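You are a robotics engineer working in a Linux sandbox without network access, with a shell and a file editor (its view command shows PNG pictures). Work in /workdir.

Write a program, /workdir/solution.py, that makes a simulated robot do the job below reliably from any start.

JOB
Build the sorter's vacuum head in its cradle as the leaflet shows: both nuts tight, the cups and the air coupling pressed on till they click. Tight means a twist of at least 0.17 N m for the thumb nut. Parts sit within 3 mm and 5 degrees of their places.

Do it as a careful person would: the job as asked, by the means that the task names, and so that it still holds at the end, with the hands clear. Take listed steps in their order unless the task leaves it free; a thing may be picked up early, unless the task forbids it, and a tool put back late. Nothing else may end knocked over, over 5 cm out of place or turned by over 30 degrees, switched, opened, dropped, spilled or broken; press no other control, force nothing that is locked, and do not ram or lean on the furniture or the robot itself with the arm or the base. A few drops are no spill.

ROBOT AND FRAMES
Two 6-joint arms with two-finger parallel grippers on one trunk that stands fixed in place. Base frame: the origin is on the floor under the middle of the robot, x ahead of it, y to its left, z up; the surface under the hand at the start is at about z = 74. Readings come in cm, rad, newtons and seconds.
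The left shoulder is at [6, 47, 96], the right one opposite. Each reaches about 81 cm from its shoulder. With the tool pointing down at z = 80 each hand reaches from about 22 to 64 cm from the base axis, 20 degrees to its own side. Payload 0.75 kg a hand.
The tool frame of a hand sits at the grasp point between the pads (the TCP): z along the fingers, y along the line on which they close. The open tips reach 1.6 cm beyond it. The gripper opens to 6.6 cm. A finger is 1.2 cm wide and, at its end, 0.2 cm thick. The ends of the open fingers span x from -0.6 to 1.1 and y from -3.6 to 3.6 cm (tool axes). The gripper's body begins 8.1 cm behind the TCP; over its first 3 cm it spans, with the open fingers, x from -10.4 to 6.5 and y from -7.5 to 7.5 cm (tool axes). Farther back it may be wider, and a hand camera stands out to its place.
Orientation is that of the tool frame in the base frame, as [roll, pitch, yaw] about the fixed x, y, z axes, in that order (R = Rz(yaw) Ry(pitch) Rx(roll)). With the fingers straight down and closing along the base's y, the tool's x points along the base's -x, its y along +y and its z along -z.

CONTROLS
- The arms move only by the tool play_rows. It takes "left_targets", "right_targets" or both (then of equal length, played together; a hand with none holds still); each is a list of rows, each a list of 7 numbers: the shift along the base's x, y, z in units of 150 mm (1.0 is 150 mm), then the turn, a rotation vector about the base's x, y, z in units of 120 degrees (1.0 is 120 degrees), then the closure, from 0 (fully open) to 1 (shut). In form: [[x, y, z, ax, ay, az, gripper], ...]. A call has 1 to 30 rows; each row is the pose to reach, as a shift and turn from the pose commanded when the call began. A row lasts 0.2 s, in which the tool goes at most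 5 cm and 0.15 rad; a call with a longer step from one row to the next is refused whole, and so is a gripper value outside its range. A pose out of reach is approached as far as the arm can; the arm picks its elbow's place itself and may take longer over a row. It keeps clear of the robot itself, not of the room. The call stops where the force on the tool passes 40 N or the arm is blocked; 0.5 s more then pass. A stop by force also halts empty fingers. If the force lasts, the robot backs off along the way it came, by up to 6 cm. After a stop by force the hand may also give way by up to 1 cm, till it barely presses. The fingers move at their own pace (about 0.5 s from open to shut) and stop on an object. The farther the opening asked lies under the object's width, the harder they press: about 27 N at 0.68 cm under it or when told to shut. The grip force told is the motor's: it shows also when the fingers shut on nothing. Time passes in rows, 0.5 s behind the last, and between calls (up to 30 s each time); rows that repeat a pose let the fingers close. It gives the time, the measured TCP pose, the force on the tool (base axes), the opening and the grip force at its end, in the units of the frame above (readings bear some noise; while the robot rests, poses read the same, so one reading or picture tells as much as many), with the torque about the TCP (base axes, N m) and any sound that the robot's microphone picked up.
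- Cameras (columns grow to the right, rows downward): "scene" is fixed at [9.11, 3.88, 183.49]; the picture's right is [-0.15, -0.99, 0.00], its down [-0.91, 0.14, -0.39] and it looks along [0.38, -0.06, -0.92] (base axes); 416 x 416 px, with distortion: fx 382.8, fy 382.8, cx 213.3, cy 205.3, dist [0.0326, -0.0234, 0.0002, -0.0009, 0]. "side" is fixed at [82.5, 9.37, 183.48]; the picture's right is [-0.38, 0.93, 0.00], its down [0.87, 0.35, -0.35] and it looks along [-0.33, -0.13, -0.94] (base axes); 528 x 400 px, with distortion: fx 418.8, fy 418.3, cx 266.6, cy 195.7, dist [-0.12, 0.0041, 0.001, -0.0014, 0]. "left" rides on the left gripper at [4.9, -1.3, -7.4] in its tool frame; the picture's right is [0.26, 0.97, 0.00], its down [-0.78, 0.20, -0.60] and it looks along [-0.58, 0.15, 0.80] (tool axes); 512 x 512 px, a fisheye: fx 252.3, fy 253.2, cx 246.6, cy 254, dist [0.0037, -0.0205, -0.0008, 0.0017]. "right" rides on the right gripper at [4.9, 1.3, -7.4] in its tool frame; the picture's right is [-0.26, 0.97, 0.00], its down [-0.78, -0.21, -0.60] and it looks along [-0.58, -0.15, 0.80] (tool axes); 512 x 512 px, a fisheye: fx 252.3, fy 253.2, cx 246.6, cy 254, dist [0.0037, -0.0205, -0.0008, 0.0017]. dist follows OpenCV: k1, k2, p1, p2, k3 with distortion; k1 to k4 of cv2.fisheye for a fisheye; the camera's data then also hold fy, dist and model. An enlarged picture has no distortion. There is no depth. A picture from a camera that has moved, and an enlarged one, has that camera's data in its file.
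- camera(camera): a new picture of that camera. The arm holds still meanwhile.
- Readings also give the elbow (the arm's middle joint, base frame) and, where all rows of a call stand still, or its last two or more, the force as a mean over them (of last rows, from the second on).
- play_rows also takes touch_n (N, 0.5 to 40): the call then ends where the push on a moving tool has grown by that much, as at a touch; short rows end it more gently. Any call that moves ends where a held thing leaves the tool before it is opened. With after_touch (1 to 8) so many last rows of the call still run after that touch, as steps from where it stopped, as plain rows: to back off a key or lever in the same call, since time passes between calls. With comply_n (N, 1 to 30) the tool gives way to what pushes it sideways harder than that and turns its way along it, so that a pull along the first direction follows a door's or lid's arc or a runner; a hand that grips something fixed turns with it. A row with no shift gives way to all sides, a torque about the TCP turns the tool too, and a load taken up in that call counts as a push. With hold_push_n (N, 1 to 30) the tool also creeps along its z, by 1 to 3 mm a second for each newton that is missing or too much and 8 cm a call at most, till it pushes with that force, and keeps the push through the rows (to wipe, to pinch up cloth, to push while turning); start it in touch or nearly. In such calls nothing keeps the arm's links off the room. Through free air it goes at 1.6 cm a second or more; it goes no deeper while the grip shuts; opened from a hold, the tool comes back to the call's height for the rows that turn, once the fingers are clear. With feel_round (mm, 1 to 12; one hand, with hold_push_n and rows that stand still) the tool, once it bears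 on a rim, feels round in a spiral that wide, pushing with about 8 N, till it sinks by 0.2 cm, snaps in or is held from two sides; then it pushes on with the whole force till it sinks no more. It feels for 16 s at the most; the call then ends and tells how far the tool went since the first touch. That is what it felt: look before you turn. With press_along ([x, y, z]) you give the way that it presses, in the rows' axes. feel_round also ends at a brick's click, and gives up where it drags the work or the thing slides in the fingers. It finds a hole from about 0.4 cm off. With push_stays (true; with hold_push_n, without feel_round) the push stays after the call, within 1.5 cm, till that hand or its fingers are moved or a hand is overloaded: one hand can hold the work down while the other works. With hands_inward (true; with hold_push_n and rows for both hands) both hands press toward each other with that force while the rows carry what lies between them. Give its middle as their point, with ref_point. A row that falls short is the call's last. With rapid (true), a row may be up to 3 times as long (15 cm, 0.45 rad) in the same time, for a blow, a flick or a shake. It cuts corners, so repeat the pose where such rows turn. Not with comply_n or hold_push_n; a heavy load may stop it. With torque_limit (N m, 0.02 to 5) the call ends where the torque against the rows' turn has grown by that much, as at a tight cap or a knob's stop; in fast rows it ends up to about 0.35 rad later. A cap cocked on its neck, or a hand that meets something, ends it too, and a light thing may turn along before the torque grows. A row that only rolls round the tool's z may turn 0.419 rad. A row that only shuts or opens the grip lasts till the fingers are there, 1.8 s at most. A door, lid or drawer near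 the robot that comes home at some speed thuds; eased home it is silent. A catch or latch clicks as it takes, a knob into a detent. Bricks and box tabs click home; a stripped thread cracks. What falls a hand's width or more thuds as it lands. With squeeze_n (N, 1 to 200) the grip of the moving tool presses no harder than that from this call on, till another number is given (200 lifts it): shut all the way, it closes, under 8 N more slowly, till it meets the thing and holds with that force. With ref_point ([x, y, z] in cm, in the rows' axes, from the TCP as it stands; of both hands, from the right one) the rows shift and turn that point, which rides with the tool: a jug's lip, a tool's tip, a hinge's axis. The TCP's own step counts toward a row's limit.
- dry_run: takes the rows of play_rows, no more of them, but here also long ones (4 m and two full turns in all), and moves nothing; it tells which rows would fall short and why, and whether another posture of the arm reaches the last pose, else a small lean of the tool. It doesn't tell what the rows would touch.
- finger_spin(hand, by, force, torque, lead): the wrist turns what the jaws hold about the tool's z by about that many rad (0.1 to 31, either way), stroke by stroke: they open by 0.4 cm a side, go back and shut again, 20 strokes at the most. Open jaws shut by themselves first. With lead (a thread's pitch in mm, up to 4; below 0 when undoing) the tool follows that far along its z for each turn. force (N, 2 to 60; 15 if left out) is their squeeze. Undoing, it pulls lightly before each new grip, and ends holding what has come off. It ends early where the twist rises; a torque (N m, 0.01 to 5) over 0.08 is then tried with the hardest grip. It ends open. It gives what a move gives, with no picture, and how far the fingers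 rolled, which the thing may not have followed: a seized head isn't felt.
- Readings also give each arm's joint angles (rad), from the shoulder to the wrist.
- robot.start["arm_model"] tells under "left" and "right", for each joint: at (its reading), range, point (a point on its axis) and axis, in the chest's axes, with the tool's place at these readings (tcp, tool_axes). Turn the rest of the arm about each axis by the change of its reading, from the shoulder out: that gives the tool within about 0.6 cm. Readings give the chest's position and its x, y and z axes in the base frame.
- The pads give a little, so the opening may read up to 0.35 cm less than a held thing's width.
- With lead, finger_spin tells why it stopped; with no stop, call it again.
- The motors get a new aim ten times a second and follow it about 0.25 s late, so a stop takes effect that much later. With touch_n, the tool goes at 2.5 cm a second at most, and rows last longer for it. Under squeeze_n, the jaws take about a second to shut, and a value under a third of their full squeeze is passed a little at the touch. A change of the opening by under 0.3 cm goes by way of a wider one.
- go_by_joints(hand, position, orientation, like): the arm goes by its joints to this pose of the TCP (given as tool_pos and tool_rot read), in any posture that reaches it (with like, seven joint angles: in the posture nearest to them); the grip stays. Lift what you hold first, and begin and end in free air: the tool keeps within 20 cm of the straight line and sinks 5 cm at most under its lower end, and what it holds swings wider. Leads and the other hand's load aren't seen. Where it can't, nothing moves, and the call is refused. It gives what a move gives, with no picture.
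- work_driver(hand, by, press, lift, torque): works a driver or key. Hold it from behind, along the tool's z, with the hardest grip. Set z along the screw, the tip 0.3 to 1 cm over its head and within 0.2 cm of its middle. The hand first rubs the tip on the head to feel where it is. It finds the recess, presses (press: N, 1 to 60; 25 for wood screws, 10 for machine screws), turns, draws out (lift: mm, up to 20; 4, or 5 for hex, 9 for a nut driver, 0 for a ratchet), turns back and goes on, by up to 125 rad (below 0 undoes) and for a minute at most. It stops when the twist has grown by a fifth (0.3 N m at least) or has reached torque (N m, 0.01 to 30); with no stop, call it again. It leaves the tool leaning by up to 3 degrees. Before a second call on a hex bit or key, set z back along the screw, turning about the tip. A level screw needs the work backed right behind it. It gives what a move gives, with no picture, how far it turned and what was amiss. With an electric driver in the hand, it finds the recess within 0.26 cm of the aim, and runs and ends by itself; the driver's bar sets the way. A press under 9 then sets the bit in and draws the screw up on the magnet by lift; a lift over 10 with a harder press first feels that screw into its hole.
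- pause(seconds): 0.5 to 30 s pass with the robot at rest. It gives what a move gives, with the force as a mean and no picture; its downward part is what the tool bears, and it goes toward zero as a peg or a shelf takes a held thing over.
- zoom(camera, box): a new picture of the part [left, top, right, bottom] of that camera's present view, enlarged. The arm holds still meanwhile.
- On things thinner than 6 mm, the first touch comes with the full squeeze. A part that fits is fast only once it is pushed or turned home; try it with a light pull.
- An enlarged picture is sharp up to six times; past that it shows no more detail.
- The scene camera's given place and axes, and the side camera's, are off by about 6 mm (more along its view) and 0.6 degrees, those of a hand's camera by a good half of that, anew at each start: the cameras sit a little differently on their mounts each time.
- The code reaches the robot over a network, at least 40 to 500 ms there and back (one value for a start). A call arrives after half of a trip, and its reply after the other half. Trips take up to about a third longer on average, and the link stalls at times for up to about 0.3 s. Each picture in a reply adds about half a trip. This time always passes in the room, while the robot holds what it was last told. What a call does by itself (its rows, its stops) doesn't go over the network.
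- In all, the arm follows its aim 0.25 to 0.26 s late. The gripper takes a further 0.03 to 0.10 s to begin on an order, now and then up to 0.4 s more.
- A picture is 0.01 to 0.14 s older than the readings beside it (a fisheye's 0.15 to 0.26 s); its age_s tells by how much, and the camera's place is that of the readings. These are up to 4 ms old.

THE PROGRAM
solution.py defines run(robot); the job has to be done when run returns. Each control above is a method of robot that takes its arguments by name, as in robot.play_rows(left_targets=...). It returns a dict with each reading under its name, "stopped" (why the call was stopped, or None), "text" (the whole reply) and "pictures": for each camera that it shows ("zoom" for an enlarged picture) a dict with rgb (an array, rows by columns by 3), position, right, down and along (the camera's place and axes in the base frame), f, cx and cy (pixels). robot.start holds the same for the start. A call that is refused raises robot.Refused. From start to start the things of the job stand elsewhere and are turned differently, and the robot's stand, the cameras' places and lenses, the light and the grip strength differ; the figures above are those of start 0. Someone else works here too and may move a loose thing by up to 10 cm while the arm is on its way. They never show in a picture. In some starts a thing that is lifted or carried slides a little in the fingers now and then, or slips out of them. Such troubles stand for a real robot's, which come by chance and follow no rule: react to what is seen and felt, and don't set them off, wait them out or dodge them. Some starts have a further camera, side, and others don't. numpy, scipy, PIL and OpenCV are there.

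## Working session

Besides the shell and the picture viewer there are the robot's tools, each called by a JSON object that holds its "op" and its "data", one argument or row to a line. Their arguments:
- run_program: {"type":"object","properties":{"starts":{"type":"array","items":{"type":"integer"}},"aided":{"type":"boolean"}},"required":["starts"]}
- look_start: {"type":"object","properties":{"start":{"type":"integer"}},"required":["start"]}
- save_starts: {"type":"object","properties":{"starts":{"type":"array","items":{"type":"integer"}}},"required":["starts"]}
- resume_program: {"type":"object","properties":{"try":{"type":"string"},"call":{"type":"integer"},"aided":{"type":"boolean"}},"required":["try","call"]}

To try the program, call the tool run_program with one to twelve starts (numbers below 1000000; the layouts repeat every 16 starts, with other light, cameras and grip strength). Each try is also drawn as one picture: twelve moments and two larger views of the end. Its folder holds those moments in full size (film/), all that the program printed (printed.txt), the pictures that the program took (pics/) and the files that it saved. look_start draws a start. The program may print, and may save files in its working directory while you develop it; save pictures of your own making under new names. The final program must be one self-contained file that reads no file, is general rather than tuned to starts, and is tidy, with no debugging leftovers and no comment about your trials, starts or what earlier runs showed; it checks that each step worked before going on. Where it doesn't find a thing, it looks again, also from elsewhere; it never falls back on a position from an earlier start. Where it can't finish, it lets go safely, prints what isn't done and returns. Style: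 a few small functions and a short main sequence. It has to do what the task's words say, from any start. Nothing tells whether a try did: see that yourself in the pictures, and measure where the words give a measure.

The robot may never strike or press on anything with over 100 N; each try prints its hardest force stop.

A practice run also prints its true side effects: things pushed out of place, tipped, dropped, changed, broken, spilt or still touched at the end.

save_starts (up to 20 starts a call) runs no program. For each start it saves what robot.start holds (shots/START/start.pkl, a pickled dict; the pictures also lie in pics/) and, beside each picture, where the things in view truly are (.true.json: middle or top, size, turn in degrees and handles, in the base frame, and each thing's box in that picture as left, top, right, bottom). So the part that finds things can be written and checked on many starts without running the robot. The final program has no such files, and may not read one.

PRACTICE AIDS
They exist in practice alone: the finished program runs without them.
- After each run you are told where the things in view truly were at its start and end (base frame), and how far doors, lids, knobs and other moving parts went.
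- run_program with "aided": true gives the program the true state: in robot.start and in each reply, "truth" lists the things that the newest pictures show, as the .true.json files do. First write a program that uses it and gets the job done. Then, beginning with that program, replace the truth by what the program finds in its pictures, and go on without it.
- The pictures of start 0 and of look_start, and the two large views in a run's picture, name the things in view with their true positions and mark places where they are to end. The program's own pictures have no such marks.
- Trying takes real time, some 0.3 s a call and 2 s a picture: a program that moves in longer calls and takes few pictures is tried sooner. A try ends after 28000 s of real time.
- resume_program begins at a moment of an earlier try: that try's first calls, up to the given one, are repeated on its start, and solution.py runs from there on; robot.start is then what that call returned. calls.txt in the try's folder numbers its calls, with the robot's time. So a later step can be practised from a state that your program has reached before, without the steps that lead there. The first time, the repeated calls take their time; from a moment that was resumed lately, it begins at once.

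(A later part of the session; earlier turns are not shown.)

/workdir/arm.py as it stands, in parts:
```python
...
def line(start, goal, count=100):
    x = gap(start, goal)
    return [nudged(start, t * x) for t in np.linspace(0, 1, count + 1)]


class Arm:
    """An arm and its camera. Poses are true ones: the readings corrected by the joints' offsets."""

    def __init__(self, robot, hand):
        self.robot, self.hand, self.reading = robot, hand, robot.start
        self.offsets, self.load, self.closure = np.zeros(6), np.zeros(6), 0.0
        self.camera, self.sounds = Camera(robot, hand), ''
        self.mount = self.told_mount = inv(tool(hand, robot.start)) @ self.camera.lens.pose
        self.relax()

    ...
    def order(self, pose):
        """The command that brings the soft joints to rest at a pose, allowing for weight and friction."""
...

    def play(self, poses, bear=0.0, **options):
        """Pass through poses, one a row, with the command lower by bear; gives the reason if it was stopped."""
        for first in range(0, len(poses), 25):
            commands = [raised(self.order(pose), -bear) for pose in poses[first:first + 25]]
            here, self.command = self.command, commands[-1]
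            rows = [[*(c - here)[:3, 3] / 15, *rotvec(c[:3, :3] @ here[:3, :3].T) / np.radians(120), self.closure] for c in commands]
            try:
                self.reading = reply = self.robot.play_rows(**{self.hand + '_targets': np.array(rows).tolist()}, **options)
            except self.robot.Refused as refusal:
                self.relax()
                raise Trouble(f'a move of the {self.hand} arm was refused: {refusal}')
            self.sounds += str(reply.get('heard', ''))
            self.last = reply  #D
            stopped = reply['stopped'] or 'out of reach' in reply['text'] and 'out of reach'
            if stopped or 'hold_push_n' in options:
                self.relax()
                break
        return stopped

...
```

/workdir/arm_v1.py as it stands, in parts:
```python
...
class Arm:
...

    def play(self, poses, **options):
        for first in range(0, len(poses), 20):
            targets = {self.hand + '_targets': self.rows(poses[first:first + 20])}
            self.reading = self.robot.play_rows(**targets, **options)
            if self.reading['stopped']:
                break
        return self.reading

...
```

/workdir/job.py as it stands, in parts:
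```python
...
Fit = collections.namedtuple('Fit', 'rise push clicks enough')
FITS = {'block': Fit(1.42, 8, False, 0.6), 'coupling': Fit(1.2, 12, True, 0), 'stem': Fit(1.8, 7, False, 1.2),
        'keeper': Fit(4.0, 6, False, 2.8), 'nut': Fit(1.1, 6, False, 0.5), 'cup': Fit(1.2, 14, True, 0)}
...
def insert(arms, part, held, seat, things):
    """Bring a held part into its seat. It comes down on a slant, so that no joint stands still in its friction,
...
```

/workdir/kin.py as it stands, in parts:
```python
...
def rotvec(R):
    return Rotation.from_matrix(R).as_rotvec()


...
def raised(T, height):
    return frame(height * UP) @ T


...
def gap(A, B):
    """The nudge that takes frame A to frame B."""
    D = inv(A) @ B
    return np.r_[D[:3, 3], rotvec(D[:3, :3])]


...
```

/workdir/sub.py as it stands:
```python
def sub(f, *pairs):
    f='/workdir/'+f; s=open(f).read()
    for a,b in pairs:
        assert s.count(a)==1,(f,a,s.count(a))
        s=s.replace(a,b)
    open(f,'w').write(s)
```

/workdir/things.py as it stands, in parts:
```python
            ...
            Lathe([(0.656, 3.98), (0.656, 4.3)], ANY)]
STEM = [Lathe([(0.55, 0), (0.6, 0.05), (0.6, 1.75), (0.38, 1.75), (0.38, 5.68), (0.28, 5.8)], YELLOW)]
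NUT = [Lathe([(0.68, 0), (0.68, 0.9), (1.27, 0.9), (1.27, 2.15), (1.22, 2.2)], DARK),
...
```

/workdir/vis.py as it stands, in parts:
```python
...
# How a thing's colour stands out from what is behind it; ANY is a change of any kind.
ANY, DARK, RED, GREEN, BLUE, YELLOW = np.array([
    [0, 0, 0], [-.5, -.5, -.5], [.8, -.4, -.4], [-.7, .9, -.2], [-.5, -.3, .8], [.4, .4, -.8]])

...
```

```bash
cd /workdir; cat dbg.py build.sh final.sh lg.sh; cat bench.py; cat off.py; cat k10.py; ls; ls runs | tail -5; ls runs/030* | head -30
```

```text
import pickle, time, os, copy
from PIL import Image
np.set_printoptions(precision=2,suppress=True,linewidth=170)
_built=[None,None]; _n=[0]; _log=open('log.txt','w'); _robot=[None]
def note(*a): print('%4d %4.0f'%(_robot[0].n,_robot[0].clock),*a,file=_log,flush=True)
_print=print
def print(*a,**k):
    if 'file' not in k: note('!!',*a); a=('[%d t=%.0f]'%(_robot[0].n,_robot[0].clock),*a)
    _print(*a,**k)
def snap(views,items,name):
    ims=[]
    for view in views:
        im=view.lens['rgb'].copy()
        for k,(solids,pose) in enumerate(items):
            rows=visible_edges(view,solids,pose,0.1 if view.focal[0]>500 else 0.3,[type('T',(),dict(solids=s,pose=p)) for s,p in items if s is not solids])
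            uv=view.pixels(carry(pose,rows[:,:3]))
            for u,v in uv[view.shows(uv)]: im[int(round(v)),int(round(u))]=[(255,0,255),(0,255,255),(255,255,0),(255,128,0)][k%4]
        ims.append(cv2.resize(im,(512,512)))
    _n[0]+=1; f='o%04d_%s'%(_robot[0].n,name); Image.fromarray(np.hstack(ims)).save(f+'.jpg',quality=88)
    if KEEP: pickle.dump(dict(views=[dict(lens={k:v for k,v in view.lens.items() if k!='rgb'},png=cv2.imencode('.jpg',view.lens['rgb'],[1,96])[1],pose=view.pose,table=view.table,screens=[(2*s[0].pieces[0][:,1].min()+0.16,p) for s,p in view.screens]) for view in views],poses=[p for _,p in items],things=[(t.name,t.pose,t.fixed) for t in _bench[0].things]),open(f+'.pkl','wb'))
def show(x): return '[%s | %s]'%(' '.join('%.2f'%v for v in x[:3]),' '.join('%.1f'%v for v in np.degrees(x[3:])))
def wgap(A,B): return np.r_[B[:3,3]-A[:3,3],rotvec(B[:3,:3]@A[:3,:3].T)]
def say(arm,tag,goal=None,reply=None):
    r=arm.reading; h=arm.hand
    note(tag,h[0],arm.pose[:3,3] if goal is None else show(wgap(goal,arm.pose)),'F',np.round(r[h+'_wrist_force']).astype(int),'w',r[h+'_width'],extra(reply or r))
def say_part(arm,tag,held,goal):
    g=wgap(goal,arm.pose@held); H=rz(-np.radians(heading(arm.hand,goal[:3,3]))); note(tag,arm.hand[0],show(np.r_[H@g[:3],H@g[3:]]),'F',np.round(H@arm.force).astype(int),'w',arm.width,extra(arm.last))
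def extra(r):
    return ' / '.join(l for l in r['text'].split('\n') if not l.startswith(('clock','left_','right_','chest','left joints','right joints','stops so far','head pan'))).replace('; the commanded pose is now the measured one','').replace('the right tool went since the first touch','went').replace('the left tool went since the first touch','went').replace('it sank and bears again, or is held from two sides','SANK').replace(' hand)',')')
class Timed:
    def __init__(s,r): s.r=r; s.t={}; s.start=r.start; s.Refused=r.Refused; s.n=0; s.log=[]; s.clock=0; _robot[0]=s
    def __getattr__(s,k):
        f=getattr(s.r,k)
        def g(**kw):
            t=time.time(); out=f(**kw); a=s.t.setdefault(k,[0,0]); a[0]+=1; a[1]+=time.time()-t; s.n+=1; s.clock=out.get('clock',s.clock)
            if 'heard' in out: note('heard',out['heard'])
            s.log.append((s.n,k,kw,{a:b for a,b in out.items() if a not in('pictures','truth')})); return out
        return g
class Enough(Exception): pass
_bench=[None]; _init=Bench.__init__
def _init2(s,robot): _bench[0]=s; _init(s,robot)
Bench.__init__=_init2
_look=Arm.look
def _look2(s,*a,**k):
    v=_look(s,*a,**k); v.width=s.width; return v
Arm.look=_look2
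def state_of(bench):
    def cam(c): return dict(name=c.name,lens={**c.lens.lens,'rgb':c.lens.lens['rgb'].shape},pose=c.lens.pose,shift=c.shift,table=c.table)
    arms=[{**{k:v for k,v in a.__dict__.items() if k not in('robot','camera','last')},'camera':cam(a.camera),'reading':{k:v for k,v in a.reading.items() if k not in('pictures','truth')}} for a in bench.arms]
    return dict(arms=arms,cameras=[cam(c) for c in bench.cameras],things=[(t.name,t.pose,t.fixed) for t in bench.things])
def checkpoint(bench,name):
    n=_robot[0].n; pickle.dump(state_of(bench),open('state%04d.pkl'%n,'wb')); note('== done',name,'real %.0f'%(time.time()-_t0))
    if name==STOP: raise Enough()
def restore(robot,path):
    S=pickle.load(open(path,'rb')); robot.n=int(path[-8:-4]); b=Bench.__new__(Bench); _bench[0]=b
    def cam(d):
        c=Camera.__new__(Camera); c.__dict__.update(d); c.robot=robot; c.lens=View({**d['lens'],'rgb':np.zeros(d['lens']['rgb'],np.uint8)}); c.lens.pose=d['pose']; return c
    b.cameras=[cam(d) for d in S['cameras']]; b.arms=[]; b.things=[]
    for d in S['arms']:
        a=Arm.__new__(Arm); a.__dict__.update(d); a.robot=robot; a.camera=cam(d['camera']); b.arms.append(a)
    for name,pose,fixed in S['things']: b.things.append(Thing(name,pose)); b.things[-1].fixed=fixed
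    return b
def finish(robot): pickle.dump(robot.log,open('calls.pkl','wb')); note('times',{k:(v[0],round(v[1])) for k,v in robot.t.items()},'real %.0f'%(time.time()-_t0),'cpu %.0f'%time.process_time())
_t0=time.time(); KEEP=True; STOP=None
import glob
def _init3(s,robot):
    if robot.start['clock']<1: return _init2(s,robot)
    def far(k):
        R=max((a['reading'] for a in pickle.load(open(k,'rb'))['arms']),key=lambda r:r['clock'])
        return sum(norm(np.array(R[h+'_tool_pos'])-robot.start[h+'_tool_pos']) for h in SIDE)
    key=min(glob.glob(RESUME),key=far); b=restore(robot,key); s.__dict__.update(b.__dict__); _bench[0]=s; note('resumed',key,far(key))
    s.set_up=lambda: s.things[0]
Bench.__init__=_init3
_fit=Bench.fit
def _fit2(s,name,base,at):
    for t in s.named(name):
        if norm(t.at-carry(base.pose,at))<1: return t
    return _fit(s,name,base,at)
Bench.fit=_fit2
RESUME='/workdir/runs/029*/state*.pkl'
#!/bin/bash
# build.sh [extra files...] : debug build -> solution.py ; STOP=name stops after that checkpoint
cd /workdir; cat kin.py vis.py things.py see.py arm.py plan.py job.py dbg.py "$@" > solution.py
[ -n "$STOP" ] && echo "STOP='$STOP'" >> solution.py
python -m py_compile solution.py && wc -l solution.py
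#!/bin/bash
cd /workdir; cat kin.py vis.py things.py see.py arm.py plan.py job.py | grep -v '#D$' > solution.py; python -m py_compile solution.py && wc -l solution.py
#!/bin/bash
# lg.sh run from to [grep -v pattern]
awk -v a=$2 -v b=$3 '$1>=a && $1<=b' runs/$1/log.txt | grep -v "${4:- found \|   base\| sight \|heard snap$}" | cut -c1-${W:-190}
exec(open('/workdir/off.py').read())
import re,time
def gather(runs=('030',)):
    out=[]
    for f in sorted(sum((glob.glob(f'/workdir/runs/{r}*/log.txt') for r in runs),[])):
        cur=None
        for l in open(f):
            w=l.split()
            if len(w)<4: continue
            if w[2]=='route': cur=w[3]
            if w[2] in('line_up','inspect'):
                v=np.array([float(x) for x in re.search(r'\[(.*?)\]',l).group(1).replace('|','').split()]); v[3:]=np.radians(v[3:])
                out.append((w[2],cur,f[:-7]+'o%04d_%s.pkl'%(int(w[0]),'inspect' if w[2]=='inspect' else 'measure'),v))
    return out
def case(c):
    tag,name,f,v=c; views,poses,things=load(f); P=poses[0]
    if tag=='line_up':
        guess=P@inv(frame(v[:3],turn(v[3:]))); others=[t for t in things if t.fixed and t.name in FITS] or things[:1]
        spread=[0.4, 0.15, 0.4, 0.03, 0.12, 0.005] if KINDS[name].slant is not None else [0.5, 0.15, 0.3, 0.03, 0.1, 0.015]
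    else:
        me=min((t for t in things if t.name==name and not t.fixed),key=lambda t:norm(t.at-P[:3,3]+v[:3])); others=without(things,me); guess=me.pose
        if norm(v[:3])>1.0 or norm(v[3:])>0.2: guess=frame(-v[:3]/norm(v[:3])*0.6*[1,1,0])@P
        up=guess[2,:3]**2; spread=[*(0.7 - 0.67 * up), *(0.004 + 0.1 * up)]
    return views,guess,np.array(spread),others,P
def report(label,cs,fn):
    R=collections.defaultdict(list); t0=time.time(); res=[]
    for c in cs:
        views,guess,spread,others,P=case(c); fix=fn(c[0],c[1],views,guess,spread,others); R[c[0][0]+c[1][:4]].append(fix.share); res.append(fix)
    print('%-14s'%label,' '.join('%s %.2f/%.2f'%(k,np.mean(a),np.min(a)) for k,a in sorted(R.items())),'%.0fs'%(time.time()-t0),flush=True)
    return res
import pickle, glob, sys, os
src=''.join(open('/workdir/'+f).read() for f in ('kin.py','vis.py','things.py','see.py','arm.py','plan.py','job.py'))
exec('\n'.join(l for l in src.split('\n') if not l.endswith('#D')))
from PIL import Image
np.set_printoptions(precision=2,suppress=True,linewidth=170)
def show(x): return '[%s | %s]'%(' '.join('%.2f'%v for v in x[:3]),' '.join('%.1f'%v for v in np.degrees(x[3:])))
def wgap(A,B): return np.r_[B[:3,3]-A[:3,3],rotvec(B[:3,:3]@A[:3,:3].T)]
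def load(f):
    D=pickle.load(open(f,'rb')); views=[]
    for d in D['views']:
        v=View({**d['lens'],'rgb':cv2.imdecode(d['png'],1)}); v.pose=d['pose']; v.table=d['table']; v.screens=[(whole_fingers(w),p) for w,p in d['screens']]; views.append(v)
    things=[]
    for n,p,fx in D['things']: things.append(Thing(n,p)); things[-1].fixed=fx
    return views,D['poses'],things
def draw(views,items,size=512):
    ims=[]
    for view in views:
        im=view.lens['rgb'].copy(); k0=size/im.shape[1]; im=cv2.resize(im,(size,size))
        for k,(solids,pose) in enumerate(items):
            rows=visible_edges(view,solids,pose,0.1 if view.focal[0]>500 else 0.3,[type('T',(),dict(solids=s,pose=p)) for s,p in items if s is not solids])
            uv=view.pixels(carry(pose,rows[:,:3]))
            for u,v in (uv[view.shows(uv)]+.5)*k0-.5: im[int(round(v)),int(round(u))]=[(255,0,255),(0,255,255),(255,255,0),(255,128,0)][k%4]
        ims.append(im)
    return np.hstack(ims)
def marks(view,solids,pose,things=(),size=600,pad=25):
    rows=visible_edges(view,solids,pose,0.06 if view.focal[0]>400 else 0.3,things)
    if len(rows)<6: return cv2.resize(view.lens['rgb'],(size,size))
    m=match_edges(view,pose,rows,0.06); e=misfit([m],pose); uv=view.pixels(carry(pose,rows[:,:3]))
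    c=(uv.min(0)+uv.max(0))/2; h=np.ptp(uv,axis=0).max()/2+pad; k=size/2/h
    im=cv2.warpAffine(view.lens['rgb'],np.array([[k,0,size/2-k*c[0]],[0,k,size/2-k*c[1]]]),(size,size),flags=cv2.INTER_CUBIC)
    im=np.clip(255*(im/255.)**0.7,0,255).astype(np.uint8)
    for p,err,con,w in zip((uv-c)*k+size/2,e,m.contrast,m.width):
        cv2.circle(im,(int(p[0]),int(p[1])),1,(255,255,255) if abs(err)<max(.6*w,1) and con>5.4 else (255,0,0) if con<=5.4 else (0,80,255),-1)
    return im
def sheet(ims,cols,f='/tmp/m.png'):
    ims=list(ims)
    while len(ims)%cols: ims.append(ims[0]*0)
    Image.fromarray(np.vstack([np.hstack(ims[i:i+cols]) for i in range(0,len(ims),cols)])).save(f)
def cases(tag,name,runs='030'):
    for f in sorted(glob.glob(f'/workdir/runs/{runs}*/log.txt')):
        cur=None
        for l in open(f):
            w=l.split()
            if len(w)<4: continue
            if w[2]=='route': cur=w[3]
            if w[2]==tag and (cur if tag=='line_up' else w[3])==name:
                import re
                sh=max(float(x) for x in re.findall(r'(-?\d\.\d\d)[LU^]',l)) if tag=='inspect' else float(w[3 if tag=='line_up' else 4])
                yield sh,f[:-7]+'o%04d_%s.pkl'%(int(w[0]),'inspect' if tag=='inspect' else 'measure')
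exec(open('bench.py').read())
cs=gather()
def sp(tag,g,s): return [*(0.7-0.55*g[2,:3]**2),*(.015+0.1*g[2,:3]**2)] if tag=='inspect' else s
def run(label,name,solids): return report(label,[c for c in cs if c[1]==name],lambda tag,name,views,guess,spread,others: locate(views,solids,guess,sp(tag,guess,spread),others,0.8))
if sys.argv[1]=='a':
  for hue in ([.4,.4,-.8],[.2,.1,-.9],[.3,.2,-.9],[.4,.1,-.8]): run(str(hue),'stem',[Lathe(STEM[0].profile,np.array(hue))])
  for hue in ([-.7,.9,-.2],[-.8,.7,-.3],[-.8,.7,-.1],[-.9,.6,-.2]): run(str(hue),'cup',[Lathe(CUP[0].profile,np.array(hue))])
else:
  run('keeper','keeper',KEEPER)
  for hue in ([-.5,-.3,.8],[-.6,-.5,.6]): run(str(hue),'coupling',[COUPLING[0],Lathe(COUPLING[1].profile,np.array(hue)),COUPLING[2]])
  ims=[]
  for name,tag in (('coupling','inspect'),('nut','inspect'),('keeper','line_up'),('cup','line_up'),('nut','line_up')):
    C=[c for c in cs if c[1]==name and c[0]==tag]; R=[]
    for c in C:
        views,guess,spread,others,P=case(c); R.append((locate(views,KINDS[name].solids,guess,sp(tag,guess,spread),others,0.8),views,others,c))
    for fix,views,others,c in sorted(R,key=lambda r:r[0].share)[:2]:
        print(c[2],'%.2f'%fix.share); ims+=[marks(v,KINDS[name].solids,fix.pose,others,450) for v in views]
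  sheet(ims,4)
__pycache__
arm.py
arm_v1.py
arm_v2.py
bench.py
bot.py
build.sh
c1.py
c2.py
cal.pkl
cl.py
dbg.py
dev.py
e1.py
e2.py
e3.py
e4.py
exp10.py
exp11.py
f1.py
f2.py
f3.py
f4.py
final.sh
g1.py
g2.py
g3.py
g4.py
g5.py
g6.py
g7.py
g8.py
job.py
job0.py
k1.py
k10.py
k2.py
k3.py
k4.py
k5.py
k6.py
k7.py
k8.py
k9.py
keep
kin.py
kin_old.py
lay.py
lay.txt
lg.sh
lib0.py
m1.py
mont.py
off.py
old_arm3.py
old_arm4.py
old_job1.py
old_job2.py
old_see1.py
old_vis2.py
p1.py
p2.py
pic.py
pics
plan.py
runs
see.py
shots
solution.py
start0
stat.py
sub.py
t1.py
t2.py
t3.py
t4.py
t5.py
t6.py
things.py
things_v1.py
vis.py
vis_old.py
vis_v1.py
w1.py
x1.py
x2.py
x3.py
x4.py
x5.py
x6.py
x7.py
x8.py
x9.py
030_start3
030_start4
030_start5
030_start6
030_start7
runs/030_start0:
calls.pkl
calls.txt
film
film.png
log.txt
o0050_inspect.jpg
o0050_inspect.pkl
o0060_measure.jpg
o0060_measure.pkl
o0070_measure.jpg
o0070_measure.pkl
o0075_inspect.jpg
o0075_inspect.pkl
o0086_measure.jpg
o0086_measure.pkl
o0096_measure.jpg
o0096_measure.pkl
o0099_inspect.jpg
o0099_inspect.pkl
o0109_measure.jpg
o0109_measure.pkl
o0119_measure.jpg
o0119_measure.pkl
o0122_inspect.jpg
o0122_inspect.pkl
o0132_measure.jpg
o0132_measure.pkl
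o0142_measure.jpg
o0142_measure.pkl
```

```bash
cd /workdir; cat lay.txt | head -60; cat sub.py; cat runs/030_start3/printed.txt | head -40
```

```text
start 0 ['scene', 'right', 'left', 'side'] [35.12, 1.88, 95.46] [36.65, -31.53, 99.05] [-0.0, -0.01, 95.99] [1.0, -0.0004, 0.0]
  scene [  9.11   3.88 183.49] 382.8 (416, 416, 3) side [ 82.5    9.37 183.48] 252.3 246.6 254.0 (512, 512, 3)
     air coupling [43.0, -30.0, 76.1] [1.8, 1.8, 4.3] 42.0
     brass stem [63.0, -36.5, 77.3] [1.2, 1.2, 5.8] -90.0
     brass stem [63.0, -32.0, 77.3] [1.2, 1.2, 5.8] -90.0
     brass stem [63.0, -27.5, 77.3] [1.2, 1.2, 5.8] -90.0
     brass stem [63.0, -23.0, 77.3] [1.2, 1.2, 5.8] -90.0
     keeper plate [63.0, 33.0, 75.8] [27.0, 3.0, 0.5] -90.0
     manifold block [41.1, 28.8, 76.4] [27.0, 7.6, 4.8] -159.0
     suction cup [42.6, -8.8, 75.3] [2.9, 2.9, 2.6] -57.0
     suction cup [48.9, -31.8, 75.3] [2.9, 2.9, 2.6] -180.0
     suction cup [57.4, -23.7, 75.3] [2.9, 2.9, 2.6] 107.0
     suction cup [68.4, -46.1, 75.3] [2.9, 2.9, 2.6] 12.0
     thumb nut [50.8, 10.0, 75.1] [2.5, 2.5, 2.2] 170.0
     thumb nut [72.1, -34.2, 75.1] [2.5, 2.5, 2.2] 6.0
start 1 ['scene', 'right', 'left', 'side'] [35.07, 2.82, 100.08] [33.94, -24.47, 105.92] [0.01, 0.0, 96.01] [1.0, -0.0004, 0.0]
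  scene [ 26.65  14.21 188.91] 422.6 (416, 416, 3) side [ 89.12  20.   217.34] 252.3 246.6 254.0 (512, 512, 3)
     air coupling [31.7, -29.0, 76.1] [1.8, 1.8, 4.3] 118.0
     brass stem [63.0, -36.5, 77.3] [1.2, 1.2, 5.8] -90.0
     brass stem [63.0, -32.0, 77.3] [1.2, 1.2, 5.8] -90.0
     brass stem [63.0, -27.5, 77.3] [1.2, 1.2, 5.8] -90.0
     brass stem [63.0, -23.0, 77.3] [1.2, 1.2, 5.8] -90.0
     keeper plate [63.0, 33.0, 75.8] [27.0, 3.0, 0.5] -90.0
     manifold block [38.5, 10.1, 76.4] [27.0, 7.6, 4.8] -155.0
     suction cup [48.8, -10.1, 75.3] [2.9, 2.9, 2.6] -94.0
     suction cup [60.0, -47.9, 75.3] [2.9, 2.9, 2.6] -33.0
     suction cup [67.9, -15.8, 75.3] [2.9, 2.9, 2.6] -117.0
     suction cup [72.5, -28.1, 75.3] [2.9, 2.9, 2.6] -12.0
     thumb nut [41.8, -21.5, 75.1] [2.5, 2.5, 2.2] -39.0
     thumb nut [42.4, -10.4, 75.1] [2.5, 2.5, 2.2] -20.0
start 2 ['scene', 'right', 'left', 'side'] [28.02, 7.2, 107.95] [40.41, -33.33, 97.83] [0.01, -0.01, 96.0] [1.0, 0.0, 0.0]
  scene [ 14.82 -37.42 217.24] 561.4 (416, 416, 3) side [ 79.63 -10.31 183.6 ] 252.3 246.6 254.0 (512, 512, 3)
     air coupling [56.2, -25.2, 76.1] [1.8, 1.8, 4.3] 108.0
     brass stem [63.0, -36.5, 77.3] [1.2, 1.2, 5.8] -90.0
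     brass stem [63.0, -32.0, 77.3] [1.2, 1.2, 5.8] -90.0
     brass stem [63.0, -27.5, 77.3] [1.2, 1.2, 5.8] -90.0
     brass stem [63.0, -23.0, 77.3] [1.2, 1.2, 5.8] -90.0
     keeper plate [63.0, 33.0, 75.8] [27.0, 3.0, 0.5] -90.0
     manifold block [47.0, 9.8, 76.4] [27.0, 7.6, 4.8] -110.0
     suction cup [38.0, -9.0, 75.3] [2.9, 2.9, 2.6] -85.0
     suction cup [38.9, -26.4, 75.3] [2.9, 2.9, 2.6] 99.0
     suction cup [42.4, -18.0, 75.3] [2.9, 2.9, 2.6] 173.0
     suction cup [44.8, -44.4, 75.3] [2.9, 2.9, 2.6] -17.0
     thumb nut [55.3, -45.4, 75.1] [2.5, 2.5, 2.2] 47.0
     thumb nut [56.3, -19.9, 75.1] [2.5, 2.5, 2.2] -180.0
start 3 ['scene', 'right', 'left', 'side'] [34.76, 5.88, 102.65] [34.1, -34.1, 108.68] [-0.01, -0.01, 95.99] [1.0, 0.0, 0.0]
  scene [ 25.26  -4.71 190.72] 384.6 (416, 416, 3) side [ 82.91 -47.33 172.95] 252.3 246.6 254.0 (512, 512, 3)
     air coupling [63.6, -49.9, 76.1] [1.8, 1.8, 4.3] 63.0
     brass stem [63.0, -36.5, 77.3] [1.2, 1.2, 5.8] -90.0
     brass stem [63.0, -32.0, 77.3] [1.2, 1.2, 5.8] -90.0
     brass stem [63.0, -27.5, 77.3] [1.2, 1.2, 5.8] -90.0
     brass stem [63.0, -23.0, 77.3] [1.2, 1.2, 5.8] -90.0
     keeper plate [63.0, 33.0, 75.8] [27.0, 3.0, 0.5] -90.0
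     manifold block [42.4, 31.0, 76.4] [27.0, 7.6, 4.8] -66.0
     suction cup [42.4, -5.2, 75.3] [2.9, 2.9, 2.6] 123.0
     suction cup [51.1, -1.8, 75.3] [2.9, 2.9, 2.6] -162.0
     suction cup [55.3, -42.3, 75.3] [2.9, 2.9, 2.6] 101.0
     suction cup [69.0, -16.0, 75.3] [2.9, 2.9, 2.6] -117.0
     thumb nut [44.5, -42.0, 75.1] [2.5, 2.5, 2.2] -74.0
     thumb nut [55.6, -31.5, 75.1] [2.5, 2.5, 2.2] -156.0
def sub(f, *pairs):
    f='/workdir/'+f; s=open(f).read()
    for a,b in pairs:
        assert s.count(a)==1,(f,a,s.count(a))
        s=s.replace(a,b)
    open(f,'w').write(s)
[73 t=126] the coupling is not where it was
[149 t=258] no way to take the stem to its place
[385 t=683] the fingers missed the nut
[612 t=1060] a move of the left arm was refused: row 11 steps farther than a row can; nothing moved
[683 t=1168] a move of the right arm was refused: row 12 steps farther than a row can; nothing moved
[711 t=1208] the cup is not where it was
[809 t=1367] The vacuum head is built.
```

View /workdir/runs/030_start3/film.png

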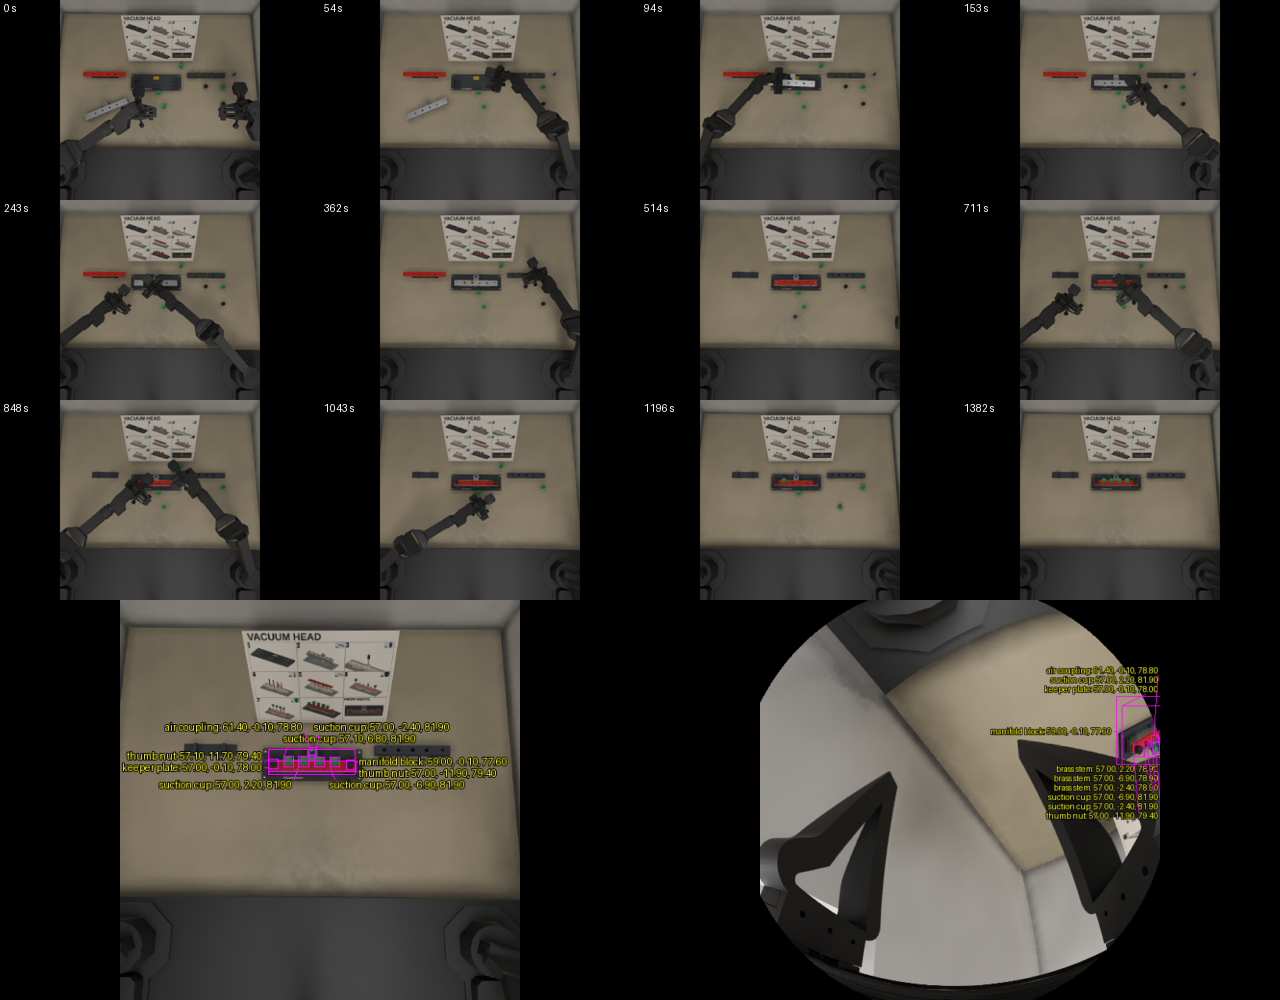

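```bash
cd /workdir; grep -n "bear" *.py | grep -v "^old_\|^arm_v\|^exp\|^[a-z][0-9]\|^solution\|^job0\|^bot" ; cat > /tmp/e.py <<'EOF'
import sys; sys.path.insert(0,'/workdir')
from sub import sub
sub('vis.py',("[0, 0, 0], [-.5, -.5, -.5], [.8, -.4, -.4], [-.7, .9, -.2], [-.5, -.3, .8], [.4, .4, -.8]])",
 "[0, 0, 0], [-.5, -.5, -.5], [.8, -.4, -.4], [-.8, .7, -.1], [-.5, -.3, .8], [.4, .4, -.8], [.2, .1, -.9]])"),
 ("ANY, DARK, RED, GREEN, BLUE, YELLOW = ","ANY, DARK, RED, GREEN, BLUE, YELLOW, BRASS = "))
sub('things.py',("(0.28, 5.8)], YELLOW)]","(0.28, 5.8)], BRASS)]"))
sub('arm.py',('''class Arm:
''','''def subdivided(commands):
    """The commands after the first, with more put in wherever a step is longer than a row may be."""
    for here, there in zip(commands, commands[1:]):
        step = gap(here, there)
        swing = 0.41 if norm(step[:5]) < 1e-4 else 0.14
        yield from line(here, there, int(max(norm(step[:3]) / 4.5, norm(step[3:]) / swing)) + 1)[1:]


class Arm:
'''),
('''    def play(self, poses, bear=0.0, **options):
        """Pass through poses, one a row, with the command lower by bear; gives the reason if it was stopped."""
        for first in range(0, len(poses), 25):
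            commands = [raised(self.order(pose), -bear) for pose in poses[first:first + 25]]
            here, self.command = self.command, commands[-1]
            rows = [[*(c - here)[:3, 3] / 15, *rotvec(c[:3, :3] @ here[:3, :3].T) / np.radians(120), self.closure] for c in commands]
''','''    def play(self, poses, **options):
        """Pass through poses, one a row; gives the reason if it was stopped."""
        path = list(subdivided([self.command, *map(self.order, poses)]))
        for commands in (path[first:first + 25] for first in range(0, len(path), 25)):
            here, self.command = self.command, commands[-1]
            rows = [[*(c - here)[:3, 3] / 15, *rotvec(c[:3, :3] @ here[:3, :3].T) / np.radians(120), self.closure] for c in commands]
'''))
sub('job.py',("Fit(1.42, 8, False, 0.6)","Fit(1.42, 8, False, 0.95)"))
EOF
python /tmp/e.py; grep -h "pressed\| route" runs/030_start*/log.txt | awk '/route/{c=$4} /pressed/{if(c=="block")print}' | cut -c1-150
```

```text
arm.py:89:    def play(self, poses, bear=0.0, **options):
arm.py:90:        """Pass through poses, one a row, with the command lower by bear; gives the reason if it was stopped."""
arm.py:92:            commands = [raised(self.order(pose), -bear) for pose in poses[first:first + 25]]
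dbg.py:31:    return ' / '.join(l for l in r['text'].split('\n') if not l.startswith(('clock','left_','right_','chest','left joints','right joints','stops so far','head pan'))).replace('; the commanded pose is now the measured one','').replace('the right tool went since the first touch','went').replace('the left tool went since the first touch','went').replace('it sank and bears again, or is held from two sides','SANK').replace(' hand)',')')
  64  117 pressed l [0.32 0.09 0.17 | -0.1 -1.1 -0.1] F [-10  -2  -4] w 3.57 
  99  204 pressed l [0.17 0.09 0.05 | 0.1 -0.6 -0.0] F [-4 -1 -4] w 3.56 
  62  105 pressed l [0.26 0.03 0.10 | -0.3 -0.3 -0.1] F [-13  -2  -4] w 3.59 
  62  106 pressed l [0.29 0.07 0.07 | -0.1 -1.0 0.2] F [-9 -2 -4] w 3.57 
  62  116 pressed l [0.12 0.14 0.17 | -0.1 -1.0 -0.2] F [10  2 -7] w 3.57 
  65  114 pressed l [0.49 -0.11 0.73 | -0.9 -1.4 0.4] F [ 5  2 -6] w 3.58 
  65  126 pressed l [0.35 0.05 0.09 | -0.6 -0.7 0.2] F [-10  -3  -4] w 3.57 
  79  151 pressed l [0.06 0.06 -0.03 | -0.3 -0.9 -0.3] F [ 5  1 -6] w 3.58 
```

```bash
cd /workdir; W=200 ./lg.sh 030_start1 40 110; echo; W=200 ./lg.sh 030_start5 40 110
```

```text
  46   82 furnish leaflet [75.34  5.57 74.  ] 0.77
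  46   82 furnish rack [ 62.85 -31.8   74.  ] 0.63
  46   82 == done setup real 113
  46   82 route block [37.25 12.75 74.  ] left tilt 40 [-33.  54.  70. -33.  82. -44.] -> [56.83  0.49 75.32] [ -33.   68.   39.  -39.   53. -103.] True 4.5
  48  105 inspect block [0.22 -0.42 -0.02 | -0.0 0.0 0.9] 0.94^ spot 0.00
  52  112 down l [0.03 -0.02 0.06 | 0.1 -0.3 0.1] F [-7  5  3] w 4.99 
  53  114 shut l [0.08 -0.07 0.04 | 0.1 -0.3 0.1] F [-6  6  3] w 3.56 
  55  118 !! the left arm did not get there: stopped in row 5 (left hand): the held thing left the tool; the commanded pose is now the measured one
  63  140 seated block 0.38 [-0.02 -0.03 0.32 | -0.0 -0.0 0.0]
  83  154 route block [37.   12.75 74.  ] left tilt 40 [-33.  54.  71. -33.  82. -44.] -> [56.83  0.49 75.32] [ -33.   68.   39.  -39.   53. -103.] True 4.5
  85  175 inspect block [0.15 -0.34 -0.02 | -0.0 -0.0 1.0] 0.93^ spot 0.00
  89  182 down l [0.13 0.01 0.04 | -0.2 -0.3 0.1] F [-4  2  3] w 4.99 
  90  183 shut l [0.14 -0.00 0.03 | -0.2 -0.3 0.1] F [-3  3  6] w 3.56 
  95  195 line_up 0.93 [0.03 0.12 -0.06 | -0.2 -0.1 0.2]
  97  200 near l [-0.11 0.15 0.06 | 0.4 0.1 0.0] F [-16  -3  -2] w 3.56 
  99  204 pressed l [0.17 0.09 0.05 | 0.1 -0.6 -0.0] F [-4 -1 -4] w 3.56 
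 105  210 seated block 0.95 [0.01 -0.06 -0.02 | 0.1 -0.2 -0.1]
 105  210 == done block real 239
 105  210 route coupling [ 31.5 -28.2  74. ] right tilt 45 [31. 45. 91.  8. 89.  8.] -> [61.17  0.5  76.6 ] [  44.   64.   44.  -21.   29. -152.] True 3.0
 109  225 inspect coupling [0.25 -0.45 -0.03 | -0.2 0.0 0.0] 0.83^ 0.79^ -0.05L 0.02L spot 0.64

  46   69 furnish leaflet [77.43  0.3  74.  ] 0.79
  46   69 furnish rack [ 63.3  -32.25  74.  ] 0.68
  46   69 == done setup real 102
  46   69 route block [43.   29.75 74.  ] left tilt 40 [-45.  39. 103.  46.  60.  44.] -> [57.17  0.51 75.35] [ -33.   67.   40.  -39.   51. -103.] True 4.5
  49   83 inspect block [-0.33 -0.49 -0.03 | 0.0 0.0 0.5] 0.79^ spot 0.00
  53   88 down l [0.06 -0.12 0.09 | -0.4 -0.3 -0.0] F [-3  2  3] w 4.99 
  54   88 shut l [0.06 -0.10 0.04 | -0.3 -0.2 0.0] F [-4  2  5] w 3.58 
  61  108 line_up 0.78 [0.29 -0.06 -0.26 | 0.8 1.0 0.5]
  63  111 near l [-0.12 -0.36 -0.03 | -0.4 0.0 -0.4] F [-12  -1  -2] w 3.58 
  65  114 pressed l [0.49 -0.11 0.73 | -0.9 -1.4 0.4] F [ 5  2 -6] w 3.58 
  70  124 !! the left arm did not get there: stopped in row 3 (left hand): the force on the tool passed its limit at 40 N (the readings are from after the stop); the commanded pose is now the measured
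  79  146 seated block 0.93 [-0.02 -0.00 -0.03 | -0.3 -0.0 -0.0]
  99  158 == done block real 219
  99  158 route coupling [ 55.3 -43.4  74. ] right tilt 50 [ 22.  57.  68. -46.  82. 129.] -> [61.58  0.58 76.56] [41. 63. 49. -1. 19.  2.] True 3.2
 101  168 inspect coupling [0.49 0.37 -0.01 | -0.0 0.0 0.0] 0.52^ 0.40^ 0.33L 0.28L spot 0.70
 105  174 down r [0.11 0.06 -0.18 | -0.1 -0.2 -0.0] F [-9 -2  3] w 3.2 
 106  175 shut r [0.14 0.10 -0.17 | -0.1 -0.3 0.2] F [-5 -2  1] w 1.66 
```

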